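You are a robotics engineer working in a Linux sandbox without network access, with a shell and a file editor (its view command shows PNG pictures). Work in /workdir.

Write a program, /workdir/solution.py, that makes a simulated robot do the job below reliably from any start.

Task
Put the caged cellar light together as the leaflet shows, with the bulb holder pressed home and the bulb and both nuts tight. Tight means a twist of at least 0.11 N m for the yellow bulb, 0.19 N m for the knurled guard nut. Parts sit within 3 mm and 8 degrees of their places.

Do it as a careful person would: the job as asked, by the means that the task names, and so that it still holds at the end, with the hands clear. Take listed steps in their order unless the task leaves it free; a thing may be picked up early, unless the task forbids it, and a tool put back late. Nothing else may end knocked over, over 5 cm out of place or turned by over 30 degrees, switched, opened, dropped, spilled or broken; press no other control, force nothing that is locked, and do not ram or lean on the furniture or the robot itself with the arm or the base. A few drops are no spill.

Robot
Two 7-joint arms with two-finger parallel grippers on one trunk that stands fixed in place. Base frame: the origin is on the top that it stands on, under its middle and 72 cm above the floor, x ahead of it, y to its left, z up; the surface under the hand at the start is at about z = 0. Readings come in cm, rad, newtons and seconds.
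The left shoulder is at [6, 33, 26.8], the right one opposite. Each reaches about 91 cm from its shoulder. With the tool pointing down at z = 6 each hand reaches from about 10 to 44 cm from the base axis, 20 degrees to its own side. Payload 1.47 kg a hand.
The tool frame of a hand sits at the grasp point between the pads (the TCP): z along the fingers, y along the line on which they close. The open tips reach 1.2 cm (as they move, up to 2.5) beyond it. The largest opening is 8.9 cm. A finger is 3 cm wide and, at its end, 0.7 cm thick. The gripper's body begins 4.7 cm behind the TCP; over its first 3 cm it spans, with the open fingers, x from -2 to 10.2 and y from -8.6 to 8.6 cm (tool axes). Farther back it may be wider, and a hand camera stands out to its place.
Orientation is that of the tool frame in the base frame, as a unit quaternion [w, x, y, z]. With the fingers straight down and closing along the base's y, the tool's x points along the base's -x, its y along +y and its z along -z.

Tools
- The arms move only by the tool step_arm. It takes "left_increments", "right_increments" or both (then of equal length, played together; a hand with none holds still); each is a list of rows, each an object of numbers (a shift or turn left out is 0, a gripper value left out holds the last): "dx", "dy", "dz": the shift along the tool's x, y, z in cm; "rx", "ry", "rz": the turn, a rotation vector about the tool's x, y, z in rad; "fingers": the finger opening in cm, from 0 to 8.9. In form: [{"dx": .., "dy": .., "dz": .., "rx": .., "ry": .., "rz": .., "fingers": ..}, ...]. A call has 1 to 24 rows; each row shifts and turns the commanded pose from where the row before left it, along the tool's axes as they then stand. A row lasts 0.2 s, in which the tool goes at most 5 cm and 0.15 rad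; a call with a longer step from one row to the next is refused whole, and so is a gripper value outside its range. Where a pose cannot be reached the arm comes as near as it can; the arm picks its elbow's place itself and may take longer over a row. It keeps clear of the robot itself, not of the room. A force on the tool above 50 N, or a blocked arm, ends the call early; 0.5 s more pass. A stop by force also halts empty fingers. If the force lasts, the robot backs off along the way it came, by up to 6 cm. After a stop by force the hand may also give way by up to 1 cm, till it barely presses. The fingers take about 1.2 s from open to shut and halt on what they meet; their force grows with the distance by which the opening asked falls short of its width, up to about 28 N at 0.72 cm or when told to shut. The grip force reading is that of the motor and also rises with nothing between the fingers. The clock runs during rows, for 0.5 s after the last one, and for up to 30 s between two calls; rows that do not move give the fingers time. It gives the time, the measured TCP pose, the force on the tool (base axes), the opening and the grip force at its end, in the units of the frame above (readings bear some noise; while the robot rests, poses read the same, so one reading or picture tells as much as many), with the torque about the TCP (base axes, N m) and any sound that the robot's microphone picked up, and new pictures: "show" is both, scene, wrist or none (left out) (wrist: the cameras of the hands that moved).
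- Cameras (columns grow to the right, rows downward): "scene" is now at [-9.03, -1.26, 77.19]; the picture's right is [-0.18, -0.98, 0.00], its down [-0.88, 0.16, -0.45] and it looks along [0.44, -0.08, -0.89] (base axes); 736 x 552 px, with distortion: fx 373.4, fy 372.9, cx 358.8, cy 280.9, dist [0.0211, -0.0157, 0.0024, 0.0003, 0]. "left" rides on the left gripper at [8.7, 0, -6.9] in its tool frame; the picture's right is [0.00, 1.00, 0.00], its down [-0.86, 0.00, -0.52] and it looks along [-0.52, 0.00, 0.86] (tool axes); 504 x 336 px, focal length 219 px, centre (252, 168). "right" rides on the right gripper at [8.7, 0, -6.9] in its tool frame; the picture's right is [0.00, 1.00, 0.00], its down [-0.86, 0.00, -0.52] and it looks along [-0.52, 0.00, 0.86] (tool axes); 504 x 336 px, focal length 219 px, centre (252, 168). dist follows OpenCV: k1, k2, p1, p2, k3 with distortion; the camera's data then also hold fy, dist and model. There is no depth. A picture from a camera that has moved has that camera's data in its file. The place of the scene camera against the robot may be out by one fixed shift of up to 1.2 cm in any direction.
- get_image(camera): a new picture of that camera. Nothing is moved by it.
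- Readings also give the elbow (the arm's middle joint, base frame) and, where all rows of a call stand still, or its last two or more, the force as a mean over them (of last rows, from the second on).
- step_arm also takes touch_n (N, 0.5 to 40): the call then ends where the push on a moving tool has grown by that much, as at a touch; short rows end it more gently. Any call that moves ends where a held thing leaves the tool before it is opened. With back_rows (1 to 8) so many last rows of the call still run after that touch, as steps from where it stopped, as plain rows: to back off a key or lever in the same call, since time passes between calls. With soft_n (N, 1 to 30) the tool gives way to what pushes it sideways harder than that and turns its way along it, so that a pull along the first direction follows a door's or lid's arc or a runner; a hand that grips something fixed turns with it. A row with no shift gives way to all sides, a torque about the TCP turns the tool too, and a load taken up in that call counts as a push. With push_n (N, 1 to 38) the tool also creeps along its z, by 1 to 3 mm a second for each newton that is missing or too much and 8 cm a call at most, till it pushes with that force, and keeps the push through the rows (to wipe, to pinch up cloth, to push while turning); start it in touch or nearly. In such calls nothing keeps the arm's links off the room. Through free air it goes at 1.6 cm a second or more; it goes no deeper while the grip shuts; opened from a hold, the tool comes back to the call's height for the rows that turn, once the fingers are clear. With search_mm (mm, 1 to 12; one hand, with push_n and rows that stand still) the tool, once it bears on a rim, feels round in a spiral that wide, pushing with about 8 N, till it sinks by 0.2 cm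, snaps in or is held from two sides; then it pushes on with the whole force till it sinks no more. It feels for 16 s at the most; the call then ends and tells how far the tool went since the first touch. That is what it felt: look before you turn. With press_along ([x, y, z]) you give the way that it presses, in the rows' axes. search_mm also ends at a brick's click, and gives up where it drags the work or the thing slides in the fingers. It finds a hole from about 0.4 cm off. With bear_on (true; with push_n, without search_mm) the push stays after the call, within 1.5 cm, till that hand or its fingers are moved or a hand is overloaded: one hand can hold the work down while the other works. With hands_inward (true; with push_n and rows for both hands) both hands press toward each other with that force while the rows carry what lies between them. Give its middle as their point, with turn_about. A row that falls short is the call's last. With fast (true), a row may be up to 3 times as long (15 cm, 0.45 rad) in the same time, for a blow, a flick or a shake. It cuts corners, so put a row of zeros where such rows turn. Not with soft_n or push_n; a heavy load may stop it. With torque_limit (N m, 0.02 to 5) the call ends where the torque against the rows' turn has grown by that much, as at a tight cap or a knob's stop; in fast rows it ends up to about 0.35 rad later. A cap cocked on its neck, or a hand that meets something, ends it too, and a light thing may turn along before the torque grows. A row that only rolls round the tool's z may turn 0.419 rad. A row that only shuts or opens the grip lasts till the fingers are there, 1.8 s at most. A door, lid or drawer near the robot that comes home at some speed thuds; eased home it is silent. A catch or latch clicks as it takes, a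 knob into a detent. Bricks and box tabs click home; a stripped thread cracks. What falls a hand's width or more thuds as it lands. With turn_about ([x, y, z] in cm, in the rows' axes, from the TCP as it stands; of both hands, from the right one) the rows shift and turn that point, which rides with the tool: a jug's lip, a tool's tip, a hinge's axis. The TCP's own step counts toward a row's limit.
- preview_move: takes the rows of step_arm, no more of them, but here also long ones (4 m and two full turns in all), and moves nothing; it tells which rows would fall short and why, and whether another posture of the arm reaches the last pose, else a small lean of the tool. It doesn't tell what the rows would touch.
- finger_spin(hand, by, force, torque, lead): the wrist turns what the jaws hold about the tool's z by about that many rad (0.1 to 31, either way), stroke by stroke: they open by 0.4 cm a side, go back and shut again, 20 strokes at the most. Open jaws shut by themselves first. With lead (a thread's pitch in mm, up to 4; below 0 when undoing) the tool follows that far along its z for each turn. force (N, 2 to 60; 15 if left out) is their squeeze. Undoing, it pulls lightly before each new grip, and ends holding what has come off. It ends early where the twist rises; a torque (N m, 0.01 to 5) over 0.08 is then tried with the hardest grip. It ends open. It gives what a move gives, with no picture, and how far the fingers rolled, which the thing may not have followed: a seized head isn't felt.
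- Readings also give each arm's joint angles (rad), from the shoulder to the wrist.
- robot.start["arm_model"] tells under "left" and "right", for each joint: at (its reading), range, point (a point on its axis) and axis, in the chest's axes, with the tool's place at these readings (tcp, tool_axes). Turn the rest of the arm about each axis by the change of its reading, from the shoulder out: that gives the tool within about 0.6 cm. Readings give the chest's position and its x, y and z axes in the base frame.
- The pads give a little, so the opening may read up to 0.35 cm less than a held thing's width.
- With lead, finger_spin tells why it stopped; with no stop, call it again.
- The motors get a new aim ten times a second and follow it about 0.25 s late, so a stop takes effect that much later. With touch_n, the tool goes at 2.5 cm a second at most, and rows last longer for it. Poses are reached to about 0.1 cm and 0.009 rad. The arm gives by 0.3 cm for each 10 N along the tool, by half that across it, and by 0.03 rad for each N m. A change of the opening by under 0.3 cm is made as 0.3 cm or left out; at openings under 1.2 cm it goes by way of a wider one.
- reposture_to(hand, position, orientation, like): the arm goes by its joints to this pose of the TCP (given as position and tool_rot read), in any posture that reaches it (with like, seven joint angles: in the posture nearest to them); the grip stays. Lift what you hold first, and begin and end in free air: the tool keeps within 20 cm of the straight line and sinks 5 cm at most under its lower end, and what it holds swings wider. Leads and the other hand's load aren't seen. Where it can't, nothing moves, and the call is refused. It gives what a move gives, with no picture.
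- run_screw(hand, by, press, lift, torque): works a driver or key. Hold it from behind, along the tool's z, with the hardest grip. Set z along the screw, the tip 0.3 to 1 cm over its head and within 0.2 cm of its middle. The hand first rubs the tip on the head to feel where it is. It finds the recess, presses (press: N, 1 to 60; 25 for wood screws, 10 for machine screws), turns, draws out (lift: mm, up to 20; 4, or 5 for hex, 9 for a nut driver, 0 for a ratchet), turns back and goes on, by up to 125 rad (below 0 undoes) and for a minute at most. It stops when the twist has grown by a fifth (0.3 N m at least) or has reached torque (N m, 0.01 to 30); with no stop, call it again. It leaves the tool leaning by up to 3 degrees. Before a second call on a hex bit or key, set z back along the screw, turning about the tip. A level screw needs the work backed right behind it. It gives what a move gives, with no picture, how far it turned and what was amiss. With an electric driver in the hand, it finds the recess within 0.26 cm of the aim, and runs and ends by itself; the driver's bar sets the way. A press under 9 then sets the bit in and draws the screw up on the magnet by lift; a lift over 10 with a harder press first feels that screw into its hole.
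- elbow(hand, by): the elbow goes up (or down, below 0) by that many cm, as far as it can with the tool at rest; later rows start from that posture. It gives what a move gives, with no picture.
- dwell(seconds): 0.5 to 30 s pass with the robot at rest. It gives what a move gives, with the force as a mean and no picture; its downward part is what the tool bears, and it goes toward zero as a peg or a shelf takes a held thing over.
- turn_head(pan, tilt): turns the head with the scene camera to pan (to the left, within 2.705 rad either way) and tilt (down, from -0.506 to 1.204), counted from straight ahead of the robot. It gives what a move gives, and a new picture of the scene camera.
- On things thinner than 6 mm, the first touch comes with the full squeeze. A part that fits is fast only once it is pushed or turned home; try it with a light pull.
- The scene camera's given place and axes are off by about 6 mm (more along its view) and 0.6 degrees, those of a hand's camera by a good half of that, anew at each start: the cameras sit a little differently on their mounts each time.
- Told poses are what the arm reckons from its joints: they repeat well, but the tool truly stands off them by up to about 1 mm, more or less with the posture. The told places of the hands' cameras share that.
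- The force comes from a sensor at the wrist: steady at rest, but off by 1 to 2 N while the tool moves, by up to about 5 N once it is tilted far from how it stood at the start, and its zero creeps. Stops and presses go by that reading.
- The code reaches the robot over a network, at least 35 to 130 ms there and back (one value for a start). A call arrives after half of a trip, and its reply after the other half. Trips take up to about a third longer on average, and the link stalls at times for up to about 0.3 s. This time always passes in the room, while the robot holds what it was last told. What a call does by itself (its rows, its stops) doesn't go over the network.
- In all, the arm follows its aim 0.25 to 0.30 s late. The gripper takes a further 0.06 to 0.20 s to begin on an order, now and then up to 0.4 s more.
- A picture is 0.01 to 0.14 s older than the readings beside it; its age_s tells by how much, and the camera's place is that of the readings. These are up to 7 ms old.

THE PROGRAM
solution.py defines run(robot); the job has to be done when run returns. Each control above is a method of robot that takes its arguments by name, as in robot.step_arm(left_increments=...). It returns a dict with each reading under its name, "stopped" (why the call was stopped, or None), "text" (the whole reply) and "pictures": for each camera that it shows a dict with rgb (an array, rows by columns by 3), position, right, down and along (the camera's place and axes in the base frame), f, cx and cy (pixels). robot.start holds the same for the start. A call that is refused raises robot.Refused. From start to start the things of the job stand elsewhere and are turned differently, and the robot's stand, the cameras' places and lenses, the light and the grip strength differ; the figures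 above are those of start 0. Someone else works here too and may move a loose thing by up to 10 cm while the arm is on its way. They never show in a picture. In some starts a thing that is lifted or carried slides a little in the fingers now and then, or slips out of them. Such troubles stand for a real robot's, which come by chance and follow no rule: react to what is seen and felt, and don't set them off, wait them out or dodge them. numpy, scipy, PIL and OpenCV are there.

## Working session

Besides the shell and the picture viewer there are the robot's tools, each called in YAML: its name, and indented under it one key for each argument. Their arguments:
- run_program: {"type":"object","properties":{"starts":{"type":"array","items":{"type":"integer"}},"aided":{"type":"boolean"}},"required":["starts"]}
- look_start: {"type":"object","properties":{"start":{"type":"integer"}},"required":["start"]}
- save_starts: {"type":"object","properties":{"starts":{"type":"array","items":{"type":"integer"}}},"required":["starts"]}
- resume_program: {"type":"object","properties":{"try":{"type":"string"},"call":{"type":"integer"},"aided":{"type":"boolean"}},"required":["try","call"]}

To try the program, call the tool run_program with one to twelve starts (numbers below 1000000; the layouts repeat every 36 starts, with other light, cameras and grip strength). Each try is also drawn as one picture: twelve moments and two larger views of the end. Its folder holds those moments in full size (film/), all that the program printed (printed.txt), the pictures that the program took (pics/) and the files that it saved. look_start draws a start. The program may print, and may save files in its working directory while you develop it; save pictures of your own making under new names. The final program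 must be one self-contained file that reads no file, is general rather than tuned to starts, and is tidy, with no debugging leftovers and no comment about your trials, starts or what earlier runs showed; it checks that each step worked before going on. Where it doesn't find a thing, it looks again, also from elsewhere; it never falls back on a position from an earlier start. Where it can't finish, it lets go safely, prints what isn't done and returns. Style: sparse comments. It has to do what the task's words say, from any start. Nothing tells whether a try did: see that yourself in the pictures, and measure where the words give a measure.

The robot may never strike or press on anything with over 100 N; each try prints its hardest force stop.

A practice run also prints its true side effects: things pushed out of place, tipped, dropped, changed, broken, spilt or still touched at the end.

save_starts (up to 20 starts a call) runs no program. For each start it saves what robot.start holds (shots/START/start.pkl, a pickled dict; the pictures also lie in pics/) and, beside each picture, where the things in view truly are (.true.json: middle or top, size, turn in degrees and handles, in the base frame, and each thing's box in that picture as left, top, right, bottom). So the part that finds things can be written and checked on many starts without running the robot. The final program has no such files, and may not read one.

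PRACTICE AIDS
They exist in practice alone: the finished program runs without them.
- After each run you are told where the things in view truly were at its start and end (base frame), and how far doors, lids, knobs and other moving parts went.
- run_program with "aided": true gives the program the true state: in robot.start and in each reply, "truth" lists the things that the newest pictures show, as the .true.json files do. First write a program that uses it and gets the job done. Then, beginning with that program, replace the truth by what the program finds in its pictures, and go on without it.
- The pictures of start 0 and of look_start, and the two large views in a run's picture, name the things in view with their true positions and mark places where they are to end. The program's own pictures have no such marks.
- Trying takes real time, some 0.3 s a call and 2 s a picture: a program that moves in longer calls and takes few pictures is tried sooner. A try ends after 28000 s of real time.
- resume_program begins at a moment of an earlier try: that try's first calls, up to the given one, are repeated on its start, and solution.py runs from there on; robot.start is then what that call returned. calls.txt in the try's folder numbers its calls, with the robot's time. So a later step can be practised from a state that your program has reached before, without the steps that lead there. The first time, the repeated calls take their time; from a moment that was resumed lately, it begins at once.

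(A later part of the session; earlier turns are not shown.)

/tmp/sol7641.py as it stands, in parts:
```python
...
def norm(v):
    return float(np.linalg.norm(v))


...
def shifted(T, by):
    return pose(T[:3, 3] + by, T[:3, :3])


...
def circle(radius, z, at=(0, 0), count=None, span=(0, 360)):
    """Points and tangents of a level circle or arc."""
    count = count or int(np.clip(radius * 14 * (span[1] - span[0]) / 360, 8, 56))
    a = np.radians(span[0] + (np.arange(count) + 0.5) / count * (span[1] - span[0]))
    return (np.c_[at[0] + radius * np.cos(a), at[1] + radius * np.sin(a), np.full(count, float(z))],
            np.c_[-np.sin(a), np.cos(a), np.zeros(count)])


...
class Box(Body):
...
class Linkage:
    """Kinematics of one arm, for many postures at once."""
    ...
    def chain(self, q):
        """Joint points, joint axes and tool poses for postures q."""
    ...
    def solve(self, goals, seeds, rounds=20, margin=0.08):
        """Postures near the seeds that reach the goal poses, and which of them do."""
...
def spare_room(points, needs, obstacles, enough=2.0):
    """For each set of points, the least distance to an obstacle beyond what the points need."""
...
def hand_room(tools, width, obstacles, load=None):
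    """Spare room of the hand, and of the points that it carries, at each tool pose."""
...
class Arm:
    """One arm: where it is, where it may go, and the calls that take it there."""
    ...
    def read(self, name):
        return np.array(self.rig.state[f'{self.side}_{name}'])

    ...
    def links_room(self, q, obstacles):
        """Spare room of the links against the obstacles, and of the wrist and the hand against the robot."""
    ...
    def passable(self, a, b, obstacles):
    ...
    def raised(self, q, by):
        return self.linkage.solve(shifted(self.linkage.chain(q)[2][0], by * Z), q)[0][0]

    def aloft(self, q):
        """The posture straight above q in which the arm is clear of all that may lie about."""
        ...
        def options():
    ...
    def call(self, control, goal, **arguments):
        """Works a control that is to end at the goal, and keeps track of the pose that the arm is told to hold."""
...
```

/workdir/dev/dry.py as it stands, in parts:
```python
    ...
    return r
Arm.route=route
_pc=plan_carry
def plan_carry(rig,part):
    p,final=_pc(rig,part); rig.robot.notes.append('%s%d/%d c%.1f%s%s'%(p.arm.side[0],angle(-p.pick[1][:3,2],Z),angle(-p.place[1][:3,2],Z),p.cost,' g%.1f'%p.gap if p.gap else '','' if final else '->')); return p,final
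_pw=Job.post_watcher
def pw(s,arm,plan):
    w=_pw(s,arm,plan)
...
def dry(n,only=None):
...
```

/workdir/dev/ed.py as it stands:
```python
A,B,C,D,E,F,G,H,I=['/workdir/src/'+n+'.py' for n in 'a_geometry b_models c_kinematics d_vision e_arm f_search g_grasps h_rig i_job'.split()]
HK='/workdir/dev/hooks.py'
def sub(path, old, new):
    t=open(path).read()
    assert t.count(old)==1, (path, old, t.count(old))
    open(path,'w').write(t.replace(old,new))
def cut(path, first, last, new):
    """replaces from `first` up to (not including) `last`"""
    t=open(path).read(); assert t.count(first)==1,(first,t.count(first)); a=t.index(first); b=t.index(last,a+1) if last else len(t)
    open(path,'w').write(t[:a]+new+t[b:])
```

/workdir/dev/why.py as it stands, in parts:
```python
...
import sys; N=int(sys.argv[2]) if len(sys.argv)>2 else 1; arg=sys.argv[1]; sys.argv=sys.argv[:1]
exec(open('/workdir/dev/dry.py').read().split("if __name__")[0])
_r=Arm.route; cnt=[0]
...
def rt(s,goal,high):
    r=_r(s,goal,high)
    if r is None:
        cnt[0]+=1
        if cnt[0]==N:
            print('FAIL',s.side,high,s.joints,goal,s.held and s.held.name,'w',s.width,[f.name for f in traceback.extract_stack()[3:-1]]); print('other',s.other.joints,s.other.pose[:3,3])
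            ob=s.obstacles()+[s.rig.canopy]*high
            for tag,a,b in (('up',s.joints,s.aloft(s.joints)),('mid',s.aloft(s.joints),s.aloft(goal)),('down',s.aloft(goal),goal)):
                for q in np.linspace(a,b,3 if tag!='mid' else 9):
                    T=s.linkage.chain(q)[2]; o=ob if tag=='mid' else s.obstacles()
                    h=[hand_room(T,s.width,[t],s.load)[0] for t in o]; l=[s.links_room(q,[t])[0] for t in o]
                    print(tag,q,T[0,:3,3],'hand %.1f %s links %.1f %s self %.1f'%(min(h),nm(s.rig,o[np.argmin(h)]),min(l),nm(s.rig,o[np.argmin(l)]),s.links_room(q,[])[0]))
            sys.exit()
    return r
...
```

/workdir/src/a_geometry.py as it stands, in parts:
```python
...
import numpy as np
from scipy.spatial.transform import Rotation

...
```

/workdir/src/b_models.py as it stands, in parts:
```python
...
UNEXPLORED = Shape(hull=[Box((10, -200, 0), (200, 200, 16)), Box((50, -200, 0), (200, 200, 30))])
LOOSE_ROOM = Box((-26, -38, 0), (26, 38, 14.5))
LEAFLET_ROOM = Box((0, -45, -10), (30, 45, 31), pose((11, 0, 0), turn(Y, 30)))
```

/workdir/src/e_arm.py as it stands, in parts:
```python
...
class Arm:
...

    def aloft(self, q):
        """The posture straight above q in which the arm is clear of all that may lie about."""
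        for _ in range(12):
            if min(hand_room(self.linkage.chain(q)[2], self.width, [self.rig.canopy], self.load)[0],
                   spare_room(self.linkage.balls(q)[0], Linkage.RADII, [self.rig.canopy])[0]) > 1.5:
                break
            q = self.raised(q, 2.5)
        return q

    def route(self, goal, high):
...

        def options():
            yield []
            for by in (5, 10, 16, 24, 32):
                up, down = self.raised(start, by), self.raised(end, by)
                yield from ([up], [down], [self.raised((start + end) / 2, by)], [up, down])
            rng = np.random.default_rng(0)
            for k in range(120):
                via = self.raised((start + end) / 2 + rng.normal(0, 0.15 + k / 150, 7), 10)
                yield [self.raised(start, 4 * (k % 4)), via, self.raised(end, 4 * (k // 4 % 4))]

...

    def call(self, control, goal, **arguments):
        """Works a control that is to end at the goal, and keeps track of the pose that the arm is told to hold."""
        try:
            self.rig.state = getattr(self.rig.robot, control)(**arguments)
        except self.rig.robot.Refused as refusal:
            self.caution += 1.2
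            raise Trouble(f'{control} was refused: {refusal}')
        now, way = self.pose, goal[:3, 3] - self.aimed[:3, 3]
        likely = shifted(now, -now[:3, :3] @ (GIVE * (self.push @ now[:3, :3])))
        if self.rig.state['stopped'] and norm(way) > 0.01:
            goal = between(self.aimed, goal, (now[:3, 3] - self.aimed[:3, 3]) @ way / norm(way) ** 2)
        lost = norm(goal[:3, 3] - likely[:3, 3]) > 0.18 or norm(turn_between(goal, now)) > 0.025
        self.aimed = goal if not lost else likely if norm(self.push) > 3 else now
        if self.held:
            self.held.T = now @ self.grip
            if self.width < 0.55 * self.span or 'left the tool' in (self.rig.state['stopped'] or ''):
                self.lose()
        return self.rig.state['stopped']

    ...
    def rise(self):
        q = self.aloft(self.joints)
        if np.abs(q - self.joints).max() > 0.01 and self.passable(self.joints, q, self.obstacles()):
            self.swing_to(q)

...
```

```bash
cd /workdir && export OMP_NUM_THREADS=1 OPENBLAS_NUM_THREADS=1; cat > /tmp/e.py <<'EOF'
exec(open('/workdir/dev/ed.py').read())
cut(E,"    def aloft(self, q):","        def options():",'''    def aloft(self, q, obstacles):
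        """A posture above all that may lie about to which there is a free way from q, straight up or aslant."""
        tool, canopy = self.linkage.chain(q)[2][0], [self.rig.canopy]
        for ways in [Z], circle(0.35, 1, count=8)[0], circle(0.8, 1, count=8)[0], circle(1.5, 1, count=8)[0]:
            reached, found = np.tile(q, (len(ways), 1)), {}
            for by in np.arange(0, 30, 2.5):
                reached, fine = self.linkage.solve(np.array([shifted(tool, by * way) for way in ways]), reached)
                balls, tools = self.linkage.balls(reached)
                room = np.minimum(hand_room(tools, self.width, canopy, self.load), spare_room(balls, Linkage.RADII, canopy))
                found = {k: reached[k] for k in np.flatnonzero(fine & (room > 1.5))} | found
                if len(found) >= fine.sum():
                    break
            for end in sorted(found.values(), key=lambda end: -self.links_room(end, obstacles)[0]):
                if self.passable(q, end, obstacles):
                    return end

    def route(self, goal, high):
        """Postures by which the joints get to the goal without meeting anything."""
        start, end, obstacles = self.joints, goal, self.obstacles()
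        if high:
            start, end = self.aloft(start, obstacles), self.aloft(end, obstacles)
            if start is None or end is None:
                return
            obstacles.append(self.rig.canopy)

''')
sub(E,"""        q = self.aloft(self.joints)
        if np.abs(q - self.joints).max() > 0.01 and self.passable(self.joints, q, self.obstacles()):
""","""        q = self.aloft(self.joints, self.obstacles())
        if q is not None and np.abs(q - self.joints).max() > 0.01:
""")
sub(B,"LOOSE_ROOM = Box((-26, -38, 0), (26, 38, 14.5))","LOOSE_ROOM = Box((-60, -38, 0), (26, 38, 14.5))")
sub('/workdir/dev/why.py',"(('up',s.joints,s.aloft(s.joints)),('mid',s.aloft(s.joints),s.aloft(goal)),('down',s.aloft(goal),goal))","(('up',s.joints,al(s.joints)),('mid',al(s.joints),al(goal)),('down',al(goal),goal))")
sub('/workdir/dev/why.py',"            ob=s.obstacles()","            def al(q):\n                r=s.aloft(q,s.obstacles())\n                if r is None: print('no aloft'); return s.raised(q,10)\n                return r\n            ob=s.obstacles()")
EOF
python /tmp/e.py; python dev/why.py 8:23 1 | cut -c1-220 & python dev/why.py 22:23 1 > /tmp/w2.txt; wait; cut -c1-220 /tmp/w2.txt
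```

```text
FAIL right True [-2.2   0.25  1.55  1.58 -0.25  1.55  0.16] [ 2.1  -0.49  0.02  2.94 -1.22  1.67 -2.22] None w 2.0 ['mount_gasket', 'g', 'pass_on', 'reach', 'travel']
other [ 0.88 -0.04  0.08  2.02  0.14  1.22  2.69] [29.33 -5.25 24.95]
up [-2.2   0.25  1.55  1.58 -0.25  1.55  0.16] [ 38.4  -68.92  37.59] hand 2.0 table links 4.0 table self 4.0
up [-2.2   0.25  1.55  1.58 -0.25  1.55  0.16] [ 38.4  -68.92  37.59] hand 2.0 table links 4.0 table self 4.0
up [-2.2   0.25  1.55  1.58 -0.25  1.55  0.16] [ 38.4  -68.92  37.59] hand 2.0 table links 4.0 table self 4.0
mid [-2.2   0.25  1.55  1.58 -0.25  1.55  0.16] [ 38.4  -68.92  37.59] hand 2.0 table links 3.6 canopy self 4.0
mid [-1.66  0.16  1.36  1.75 -0.37  1.56 -0.14] [ 45.14 -55.47  30.76] hand 2.0 table links 3.6 canopy self 4.0
mid [-1.12  0.07  1.17  1.92 -0.49  1.58 -0.43] [ 46.09 -43.04  26.94] hand 2.0 table links 3.6 canopy self 4.0
mid [-0.59 -0.03  0.97  2.09 -0.61  1.59 -0.73] [ 43.75 -33.03  25.55] hand 2.0 table links 3.4 links self 4.0
mid [-0.05 -0.12  0.78  2.26 -0.73  1.61 -1.03] [ 39.85 -25.3   25.73] hand 1.7 hand links -8.6 links self 4.0
mid [ 0.49 -0.21  0.59  2.43 -0.85  1.62 -1.33] [ 35.25 -19.3   26.46] hand -1.2 hand links -6.2 hand self 4.0
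mid [ 1.03 -0.3   0.4   2.6  -0.98  1.64 -1.63] [ 30.25 -14.52  26.86] hand -1.1 hand links 1.9 mast self 4.0
mid [ 1.56 -0.39  0.21  2.77 -1.1   1.65 -1.92] [ 24.77 -10.61  26.24] hand 0.1 gasket links -3.2 mast self 4.0
mid [ 2.1  -0.49  0.02  2.94 -1.22  1.67 -2.22] [18.4  -7.59 24.26] hand 2.0 table links 2.5 mast self 3.1
down [ 2.1  -0.49  0.02  2.94 -1.22  1.67 -2.22] [18.4  -7.59 24.26] hand 2.0 table links 2.5 mast self 3.1
down [ 2.1  -0.49  0.02  2.94 -1.22  1.67 -2.22] [18.4  -7.59 24.26] hand 2.0 table links 2.5 mast self 3.1
down [ 2.1  -0.49  0.02  2.94 -1.22  1.67 -2.22] [18.4  -7.59 24.26] hand 2.0 table links 2.5 mast self 3.1
FAIL right True [-2.2   0.25  1.55  1.58 -0.25  1.55  0.16] [ 2.11 -0.48  0.02  2.94 -1.21  1.67 -2.22] None w 2.0 ['mount_gasket', 'g', 'pass_on', 'reach', 'travel']
other [ 1.52 -0.05 -0.55  2.02  0.11  1.22 -0.42] [29.13 -5.34 24.97]
up [-2.2   0.25  1.55  1.58 -0.25  1.55  0.16] [ 38.38 -68.97  37.56] hand 2.0 table links 4.0 table self 4.0
up [-2.2   0.25  1.55  1.58 -0.25  1.55  0.16] [ 38.38 -68.97  37.56] hand 2.0 table links 4.0 table self 4.0
up [-2.2   0.25  1.55  1.58 -0.25  1.55  0.16] [ 38.38 -68.97  37.56] hand 2.0 table links 4.0 table self 4.0
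mid [-2.2   0.25  1.55  1.58 -0.25  1.55  0.16] [ 38.38 -68.97  37.56] hand 2.0 table links 3.5 canopy self 4.0
mid [-1.66  0.16  1.36  1.75 -0.37  1.57 -0.13] [ 45.15 -55.46  30.75] hand 2.0 table links 3.5 canopy self 4.0
mid [-1.12  0.07  1.17  1.92 -0.49  1.58 -0.43] [ 46.09 -42.96  26.91] hand 2.0 table links 3.5 canopy self 4.0
mid [-0.58 -0.03  0.98  2.09 -0.61  1.6  -0.73] [ 43.69 -32.91  25.51] hand 2.0 table links 3.4 links self 4.0
mid [-0.05 -0.12  0.78  2.26 -0.73  1.61 -1.03] [ 39.74 -25.17  25.67] hand -1.6 hand links -8.8 links self 4.0
mid [ 0.49 -0.21  0.59  2.43 -0.85  1.63 -1.33] [ 35.07 -19.19  26.4 ] hand -1.9 hand links -6.0 hand self 4.0
mid [ 1.03 -0.3   0.4   2.6  -0.97  1.64 -1.62] [ 30.03 -14.47  26.8 ] hand -1.2 hand links 1.7 mast self 4.0
mid [ 1.57 -0.39  0.21  2.77 -1.09  1.66 -1.92] [ 24.54 -10.63  26.21] hand 0.1 gasket links -3.2 mast self 4.0
mid [ 2.11 -0.48  0.02  2.94 -1.21  1.67 -2.22] [18.19 -7.67 24.26] hand 2.0 table links 2.6 mast self 3.2
down [ 2.11 -0.48  0.02  2.94 -1.21  1.67 -2.22] [18.19 -7.67 24.26] hand 2.0 table links 2.6 mast self 3.2
down [ 2.11 -0.48  0.02  2.94 -1.21  1.67 -2.22] [18.19 -7.67 24.26] hand 2.0 table links 2.6 mast self 3.2
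down [ 2.11 -0.48  0.02  2.94 -1.21  1.67 -2.22] [18.19 -7.67 24.26] hand 2.0 table links 2.6 mast self 3.2
```

```bash
cd /workdir && export OMP_NUM_THREADS=1 OPENBLAS_NUM_THREADS=1; cat > /tmp/e.py <<'EOF'
exec(open('/workdir/dev/ed.py').read())
cut(E,"    def route(self, goal, high):","    def call(self",'''    def detour(self, start, end, obstacles):
        """Postures from start to end, found in a web of chance ones whose links are checked as they are needed."""
        chance = self.rig.chance
        nodes = start + chance.uniform(-0.2, 1.2, (500, 1)).clip(0, 1) * (end - start)
        nodes = (nodes + chance.normal(0, chance.uniform(0.05, 0.7, (500, 1)), (500, 7))).clip(*0.93 * self.linkage.range.T)
        tools = self.linkage.chain(nodes)[2]
        nodes = nodes[(tools[:, 0, 3] > 0) & (tools[:, 2, 3] < 60) & (self.links_room(nodes, obstacles) > 1.5)
                      & (hand_room(tools, self.width, obstacles, self.load) > 1.9)]
        nodes = np.r_[[start, end], nodes]
        free = functools.cache(lambda a, b: self.passable(nodes[a], nodes[b], obstacles))
        costs = np.linalg.norm((nodes[:, None] - nodes) * (1, 1.5, 1, 1.2, 0.6, 0.6, 0.3), axis=2) ** 1.7
        for _ in range(200):
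            onward, path = dijkstra(costs, indices=1, return_predecessors=True)[1], [0]
            while path[-1] > 1 or len(path) == 1:
                path.append(onward[path[-1]])
            if path[-1] < 0:
                return
            blocked = [(a, b) for a, b in zip(path, path[1:]) if not free(a, b)]
            for a, b in blocked:
                costs[a, b] = costs[b, a] = 0
            if not blocked:
                stops = [0]
                while stops[-1] != 1:
                    stops.append(next(b for b in reversed(path) if free(stops[-1], b)))
                return list(nodes[stops])

    def route(self, goal, high):
        """Postures by which the joints get to the goal without meeting anything."""
        start, end, obstacles = self.joints, goal, self.obstacles()
        if high:
            start, end = self.aloft(start, obstacles), self.aloft(end, obstacles)
            if start is None or end is None:
                return
            obstacles.append(self.rig.canopy)
        for by in 0, 6, 14:
            stops = [start, self.raised((start + end) / 2, by), end] if by else [start, end]
            if all(self.passable(a, b, obstacles) for a, b in zip(stops, stops[1:])):
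                return [*stops, goal]
        stops = self.detour(start, end, obstacles)
        return stops and [*stops, goal]

''')
sub(A,"from scipy.spatial.transform","from scipy.sparse.csgraph import dijkstra\nfrom scipy.spatial.transform")
sub('/workdir/dev/dry.py',"Arm.route=route\n","""Arm.route=route
_dt=Arm.detour
def dt(s,*a):
    t=time.process_time(); r=_dt(s,*a); s.rig.robot.notes.append('det%s%s'%(len(r)-2 if r else 'X','(%.0fs)'%(time.process_time()-t) if time.process_time()-t>1.5 else '')); return r
Arm.detour=dt
""")
EOF
python /tmp/e.py; (timeout 500 python dev/dry.py 8:23 0:7 16:2 7:4 1:167 6:4 28:23 > /tmp/d1.txt 2>&1 &); timeout 500 python dev/dry.py 22:234 35:7 23:2 13:2 32:2 2:67 26:23 24:34 > /tmp/d2.txt 2>&1; sleep 5; cat /tmp/d1.txt /tmp/d2.txt | cut -c1-500
```

```text
8 bu[l25/60 c5.1 w33,24,90 l120 7s] ga[det4 w28,46,91 det1 2s] t170 n94 p29 cpu10
0 ri[l0/29 c7.9 g1.0-> det2*3 r45/44 c4.1 w27,34,66 det1 l90 18s] t133 n78 p18 cpu18
16 bu[det2*3 r29/71 c7.4 w24,37,115 r120 9s] t84 n49 p13 cpu10
7 gl[l13/15 c2.6 w26,36,155 9s] t70 n33 p13 cpu9
1 co[r25/45 c4.5 w25,59,160 4s] le[det3 low r15/15 c3.3 w27,34,100 r90 10s] ri[l15/14 c4.3 detX norouter1(1s) w32,34,19 l90 9s] t205 n124 p37 cpu24
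6 gl[det1 det2*2 l9/0 c1.3 w26,36,154 6s] t72 n39 p13 cpu6
28 bu[det1*2 det2*2 r41/54 c7.4-> r37/44 c3.7 detX noroutel1(1s) w28,36,140 r120 19s] ga[det3 w28,46,91 det1 3s] t210 n120 p34 cpu22
22 bu[l24/60 c4.8 w33,35,70 l120 7s] ga[det4 w28,46,91 det1 2s] gl[det1 r38/38 c5.9-> det2 l35/60 c3.8 w26,36,100 17s] t286 n163 p47 cpu27
35 ri[r34/53 c6.6 det2*2 w23,34,95 l90 det1 7s] t90 n53 p13 cpu8
23 bu[l9/72 c5.2 w32,24,85 r120 7s] t86 n48 p13 cpu7
13 bu[r21/37 c5.1-> l9/72 c5.8 w24,37,134 l120 14s] t123 n72 p18 cpu15
32 bu[r29/40 c6.3-> det2 r17/71 c5.5 det4 w24,37,140 r120 14s] t141 n80 p18 cpu14
2 le[l14/15 c4.1 w27,34,100 r90 8s] ri[r30/29 c4.9 w27,34,134 det1 l90 7s] t172 n95 p26 cpu15
26 bu[r36/44 c3.1 det1 w33,24,92 det2 r120 8s] ga[det2 w28,46,91 hand -0.4 det1 2s] t157 n93 p29 cpu10
24 ga[det4 w28,46,91 det1 3s] gl[det1 l0/0 c0.8 w28,45,10 5s] t141 n80 p29 cpu8
```

```bash
cd /workdir; ls; ls src dev; wc -l src/*
```

```text
__pycache__
base_dev.py
dev
lib_dev.py
mont.py
pics
runs
shots
solution.py
src
start0
tab.py
dev:
build.py
cache
count
data.py
dry.py
e1.py
e2.py
e3.py
e4.py
e5.py
ed.py
fit_base.py
fit_parts.py
fitlib.py
hooks.py
mk.sh
ov.py
p1.py
r1.py
r2.py
r3.py
r4.py
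r5.py
r6.py
r7.py
r8.py
r9.py
rect.py
replay.py
sum.sh
survey0.py
t_cal.py
t_col.py
t_face.py
t_find.py
t_hand.py
t_leaf.py
t_look.py
t_plan.py
t_ref.py
t_show.py
t_steps.py
t_tint.py
tri.py
undump.py
why.py

src:
a_geometry.py
b_models.py
c_kinematics.py
d_vision.py
e_arm.py
f_search.py
g_grasps.py
h_rig.py
i_job.py
   326 src/a_geometry.py
   156 src/b_models.py
    93 src/c_kinematics.py
   248 src/d_vision.py
   359 src/e_arm.py
   136 src/f_search.py
   234 src/g_grasps.py
   166 src/h_rig.py
   307 src/i_job.py
  2025 total
```

```bash
cd /workdir; cat src/i_job.py
```

```text
from h_rig import *  # build: drop

ATTEMPTS = 8


class Job(Rig):
    def height(self, part):
        """How far the part is above its seat."""
        return part.T[2, 3] - (self.base.T @ part.seat)[2, 3]

    def reach(self, arm, path, width=None):
        """Brings the hand to the start of a path, in a posture from which it can follow it."""
        if not arm.other.held:
            arm.other.park()
        if width and abs(arm.width - width) > 0.3:
            arm.rise()
            arm.fingers(width)
        arm.travel(arm.postures_for(path, arm.obstacles()))

    def pick(self, arm, plan, part, views):
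        """Lowers the open hand round the part, after a last look at it, and lifts it."""
        self.reach(arm, plan.pick, part.opening)
        view, planned = arm.picture(), plan.here.T
        if not self.stays(part, [view], 0.3):
            raise Trouble(f'the {part.name} is no longer where it was')
        settle(part, self.board, [*views, view], self.known)
        R = rotvec(turn_between(planned, part.T) * Z * bool(part.key)) @ planned[:3, :3]
        grip = inverse(plan.pick[1]) @ planned
        tool = pose(part.middle - R @ part.shape.middle, R) @ inverse(grip)
        if arm.move(shifted(tool, 1.2 * Z), 0.6, touch_n=6) or arm.move(tool, 0.3, touch_n=5):
            arm.unload()
        if norm(arm.pose[:3, 3] - tool[:3, 3]) > 0.3 or not (self.failures > 1 or self.stays(part, [arm.picture()], 0.5)):
            arm.move(plan.pick[0], 0.6)
            raise Trouble(f'the hand did not come round the {part.name}')
        if not -0.5 < arm.fingers(0) - part.width < 0.25:
            arm.fingers(part.opening)
            arm.move(plan.pick[0], 0.6, touch_n=8)
            raise Trouble(f'the fingers did not close on the {part.name}')
        arm.hold(part, grip)
        if arm.lift(2, 0.5, touch_n=12) or arm.lift(HOVER - 2):
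            raise Trouble(f'the {part.name} did not come up')

    def sight(self, arm, watcher=None):
        """Measures how the part sits in the hand, and where the base is."""
        part, views = arm.held, [a.picture() for a in (arm, watcher) if a]
        pinch = inverse(part.T) @ pose(apply(part.T, part.stations[0] * Z), arm.pose[:3, :3])
        guesses = [(part.T, (0.15, 0.05, 0.15, 0.005, 0.008, 0.005), 1.15),
                   *((T, (0.3, 0.08, 0.3, 0.02, 0.08, 0.02), 1) for T in slide_guesses(part, part.T @ pinch, views))]
        found = []
        for part.T, slack, favour in guesses:
            fit([Unknown([part], slack, part.T @ pinch)], views, self.known)
            found.append((favour * likeness(part, views, self.known), part.T))
        score, part.T = max(found, key=lambda pair: pair[0])
        if score < 0.7 * SURE:
            raise Trouble(f'the {part.name} is not seen in the hand')
        arm.grip = inverse(arm.pose) @ part.T
        if watcher:
            self.track_base(views)

    def aim(self, arm, height, axis):
        """The tool pose that holds the part along the axis at this height above its seat."""
        part, seat = arm.held, self.base.T @ arm.held.seat
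        R = swing(part.axis, axis) @ part.T[:3, :3]
        if part.key:
            R = turn(Z, wrapped(heading(seat[:, 0]) - heading(R[:, 0]), 180)) @ R
        return pose(seat[:3, 3] + height * Z, R) @ inverse(arm.grip)

    def line_up(self, arm, watcher, height, axis):
        """Brings the part to this height over its seat, and corrects its place until the pictures agree."""
        goal = self.aim(arm, height, axis)
        for _ in range(4):
            if arm.move(goal, 0.6, touch_n=6):
                return
            self.sight(arm, watcher)
            last, goal = goal @ arm.grip, self.aim(arm, height, axis)
            wanted = goal @ arm.grip
            if norm(wanted[:2, 3] - last[:2, 3]) < 0.08 and norm(turn_between(wanted, last)) < 0.08 / arm.held.size + 0.006:
                break
        arm.move(goal, 0.6, touch_n=6)

    def pass_on(self, giver, ring, path, width):
        """Holds the gasket at pose `ring`, where the other hand comes in along the path and takes it over."""
        part, taker = giver.held, giver.other
        giver.move(self.aim(giver, ring[2, 3] - part.seat[2, 3], ring[:3, 2]), 0.6)
        self.reach(taker, path, width + 1.5)
        self.sight(giver, taker)
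        shift = pose(part.T[:3, 3], swing(ring[:3, 2], part.axis) @ ring[:3, :3]) @ inverse(ring)
        if taker.move(shift @ path[0]) or taker.move(shift @ path[1], 0.3, touch_n=5) or abs(taker.fingers(0) - width) > 0.35:
            taker.fingers(width + 1.5)
            taker.move(path[0], 0.6)
            raise Trouble(f'the {taker.side} hand did not get hold of the {part.name}')
        self.release(giver, -4 * giver.pose[:3, 2], giver.span + 1.4)
        taker.hold(part, inverse(path[1]) @ ring)

    def post_watcher(self, arm, plan):
        """Brings the free hand to where its camera sees the part go to its seat."""
        part, watcher = arm.held, arm.other
        seat = (self.base.T @ part.seat)[:3, 3]
        points = np.concatenate([around(seat + (z - part.seat[2, 3]) * Z + 0.5 * Z, part.core.high[0] + 0.3)[1:]
                                 for z in part.gates])
        lowest = arm.linkage.solve(min(plan.place, key=lambda tool: tool[2, 3]), arm.joints)[0][0]
        in_use = [self.canopy, *arm.body(lowest), *arm.body((lowest + arm.joints) / 2)]
        with contextlib.suppress(Trouble):
            watcher.travel(watcher.viewpoints(points, 23, 32, heading((arm.pose @ CAMERA)[:3, 3] - seat) + ACROSS, in_use))
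            return watcher

    def sink(self, arm, height, touch):
        """Lowers the part to this height above its seat, or until it touches."""
        part = arm.held
        rest = self.height(part) - height
        if rest < 0.8 or not arm.lift(0.6 - rest, 0.3, touch_n=touch):
            arm.lift(height - self.height(part), 0.12, touch_n=touch)
        return self.height(part)

    def insert(self, arm, gap):
        """Takes the part from its last gate to its seat; tells whether it got there."""
        part = arm.held
        if gap:
            return self.sink(arm, gap, 3) < gap + part.leeway
        if self.sink(arm, -0.15, 6) > part.leeway:
            arm.press(7, search_mm=3)
            arm.unload()
            self.sink(arm, -0.15, 6)
        there = self.height(part) <= part.leeway
        if there and part.shape is HOLDER:
            arm.press(30)
            if 'snap' not in self.state['text']:
                arm.press(38)
            there = self.height(part) < 0.2
        arm.unload()
        return there

    def release(self, arm, away, opening):
        arm.held.left_at, arm.held = arm.held.middle, None
        arm.fingers(min(arm.span + 0.75, opening))
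        if opening > arm.span + 1:
            arm.fingers(opening)
        clear = shifted(arm.aimed, away)
        arm.move(shifted(arm.aimed, 1.5 * unit(away)), 0.4, touch_n=8)
        arm.move(clear, 1.0)

    def set_down(self, arm, path):
        self.reach(arm, path)
        arm.move(path[1], 0.3, touch_n=5)
        arm.unload()
        self.release(arm, HOVER * Z, arm.held.opening)

    def lower(self, arm, watcher, plan):
        part = arm.held
        self.sight(arm, watcher)
        for gate in part.gates:
            self.line_up(arm, watcher, gate - part.seat[2, 3], plan.axis)
        for _ in range(3):
            if self.insert(arm, plan.gap):
                return
            arm.lift(max(part.gates[-1] - part.seat[2, 3] - self.height(part), 0.6), 0.4)
            self.sight(arm, watcher)
            self.line_up(arm, watcher, self.height(part), plan.axis)
        raise Trouble(f'the {part.name} does not go to its seat')

    def seat(self, plan, part):
        arm, watcher = plan.arm, self.post_watcher(plan.arm, plan)
        try:
            self.lower(arm, watcher, plan)
        except Trouble:
            arm.lift(plan.place[0][2, 3] - arm.pose[2, 3], 0.6)
            raise
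        else:
            self.release(arm, plan.away, 1.3 if plan.gap else part.opening)
            if plan.gap:
                arm.lift(10)
            self.inspect(part, [a.picture() for a in (arm, watcher) if a])
        finally:
            arm.other.park()
        if not part.seated:
            raise Trouble(f'the {part.name} is not on its seat')

    def accept(self, part):
        """Notes the part as seated if it lies so. One with a thread may stand loosely in it or be screwed in."""
        threaded = bool(part.torque)
        seat = shifted(self.base.T @ part.seat, np.clip(self.height(part), -THREAD * threaded, 0) * Z)
        off = part.middle - apply(seat, part.shape.middle)
        if (norm(off[:2]) < 0.6 and abs(off[2]) < 0.3 + 0.15 * threaded and angle(part.axis, Z) < 9 + 6 * threaded
                and not (part.key and abs(wrapped(heading(part.T[:, 0]) - heading(seat[:, 0]), 180)) > 8)):
            part.T, part.seated = seat, True
        return part.seated

    def inspect(self, part, views=None, sunk=0.0):
        """Finds out whether the part is on its seat; `sunk` is how far it is thought to be screwed in."""
        part.seated, part.T = False, shifted(self.base.T @ part.seat, -sunk * Z)
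        views = views or self.look_twice(part.middle, part.size, 17 + 1.5 * part.size, 35)
        self.track_base(views)
        part.T = shifted(self.base.T @ part.seat, -sunk * Z)
        fit([Unknown([part], (0.5, 0.5, 0.5, 0.1, 0.1, 0.05))], views, self.known)
        if likeness(part, views, self.known) < 0.6 * SURE:
            part.T = None
        return part.T is not None and self.accept(part)

    def stroke(self, arm, part, tool, span):
        """Turns the part by one stroke and lets go; tells whether it has become tight."""
        centre, idle, count = part.T[:3, 3], arm.twist(part.T[:3, 3]), span // 8 + 1
        if abs(arm.fingers(0) - part.width) > 0.4:
            raise Trouble(f'the fingers did not close on the {part.name}')
        path = [shifted(swivelled(tool, centre, -span * s), -0.11 * s * Z) for s in np.arange(1, count + 1) / count]
        if arm.follow(path, torque_limit=0.5 * part.torque):
            while (arm.twist(centre) - idle < 1.6 * part.torque
                   and np.degrees(norm(turn_between(tool, arm.aimed))) < span):
                if arm.follow([swivelled(arm.aimed, centre, -1.5)]):
                    break
        twist = arm.twist(centre)
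        arm.fingers(part.width + 0.8)
        return twist - arm.twist(centre) > 1.4 * part.torque

    def screw(self, arm, part, tool, span):
        for _ in range(2800 // span):
            if self.stroke(arm, part, tool, span):
                return True
            gone = np.degrees(norm(turn_between(tool, arm.aimed)))
            arm.follow([swivelled(tool, part.T[:3, 3], -a) for a in np.linspace(gone, 0, int(gone / 8) + 2)[1:]])

    def tighten(self, part):
        arm, path, span = plan_strokes(self, part)
        self.reach(arm, path, part.opening)
        tight = False
        with contextlib.suppress(Trouble):
            tight = not arm.move(path[1], 0.4, touch_n=6) and self.screw(arm, part, path[1], span)
        arm.fingers(part.opening)
        arm.lift(HOVER, 0.6)
        part.left_at = part.middle
        if not (self.inspect(part, sunk=THREAD) and tight and self.height(part) < -0.3 * THREAD):
            raise Trouble(f'the {part.name} does not get tight')

    def put_back(self, arm, path):
        """Puts down what the hand may hold: where the path ends, or else right below."""
        if arm.held:
            with contextlib.suppress(Trouble):
                self.set_down(arm, path)
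        if arm.held:
            arm.lift(-arm.pose[2, 3], 0.5, touch_n=5)
            arm.unload()
            self.release(arm, HOVER * Z, arm.held.opening)

    def mount(self, part, views):
        plan, final = plan_carry(self, part)
        try:
            self.pick(plan.arm, plan, part, views)
            if final:
                self.reach(plan.arm, plan.place)
                self.seat(plan, part)
            else:
                self.set_down(plan.arm, plan.place)
        finally:
            self.put_back(plan.arm, plan.pick)

    def mount_gasket(self, part, views):
        plan = Handover(self, part)
        try:
            self.pick(plan.giver, plan, part, views)
            self.reach(plan.giver, plan.offer[::-1])
            self.sight(plan.giver)
            self.pass_on(plan.giver, plan.ring, plan.place, part.THICKNESS)
            self.seat(plan, part)
        finally:
            if plan.arm.held:
                with contextlib.suppress(Trouble):
                    self.pass_on(plan.arm, plan.ring, plan.offer, part.width)
            self.put_back(plan.arm, plan.place[:2])
            self.put_back(plan.giver, plan.pick)

    def found_seated(self, part):
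        """Whether a part that has left the hand over its seat turns out to be on it."""
        seat = self.base.T @ part.seat
        return part.left_at is not None and norm(part.left_at[:2] - seat[:2, 3]) < 3 and self.inspect(part)

    def complete(self, part):
        """Mounts the part and, if it is to be tight, tightens it; a step that fails is begun again."""
        part.done, self.failures, reason = False, 0, f'the {part.name} cannot be turned the right way up'
        for arm in self.arms:
            arm.caution = 0.0
        for _ in range(ATTEMPTS):
            try:
                if not (part.seated or self.found_seated(part)):
                    views = self.locate(part)
                    if not self.accept(part):
                        (self.mount_gasket if part.shape is GASKET else self.mount)(part, views)
                if part.seated:
                    if part.torque:
                        self.tighten(part)
                    part.done = True
                    return
            except Trouble as trouble:
                self.failures, reason = self.failures + 1, str(trouble)
        raise Trouble(reason)


def run(robot):
    job = Job(robot)
    try:
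        job.explore()
        # The second nut may take load off the first, which is therefore tightened once more.
        for part in [*job.parts, job.parts[-2]]:
            job.complete(part)
    except Trouble as trouble:
        print(f'Stopped because {trouble}. Not done:', ', '.join(part.name for part in job.parts if not part.done))
    for arm in job.arms:
        with contextlib.suppress(Trouble):
            arm.park()
```

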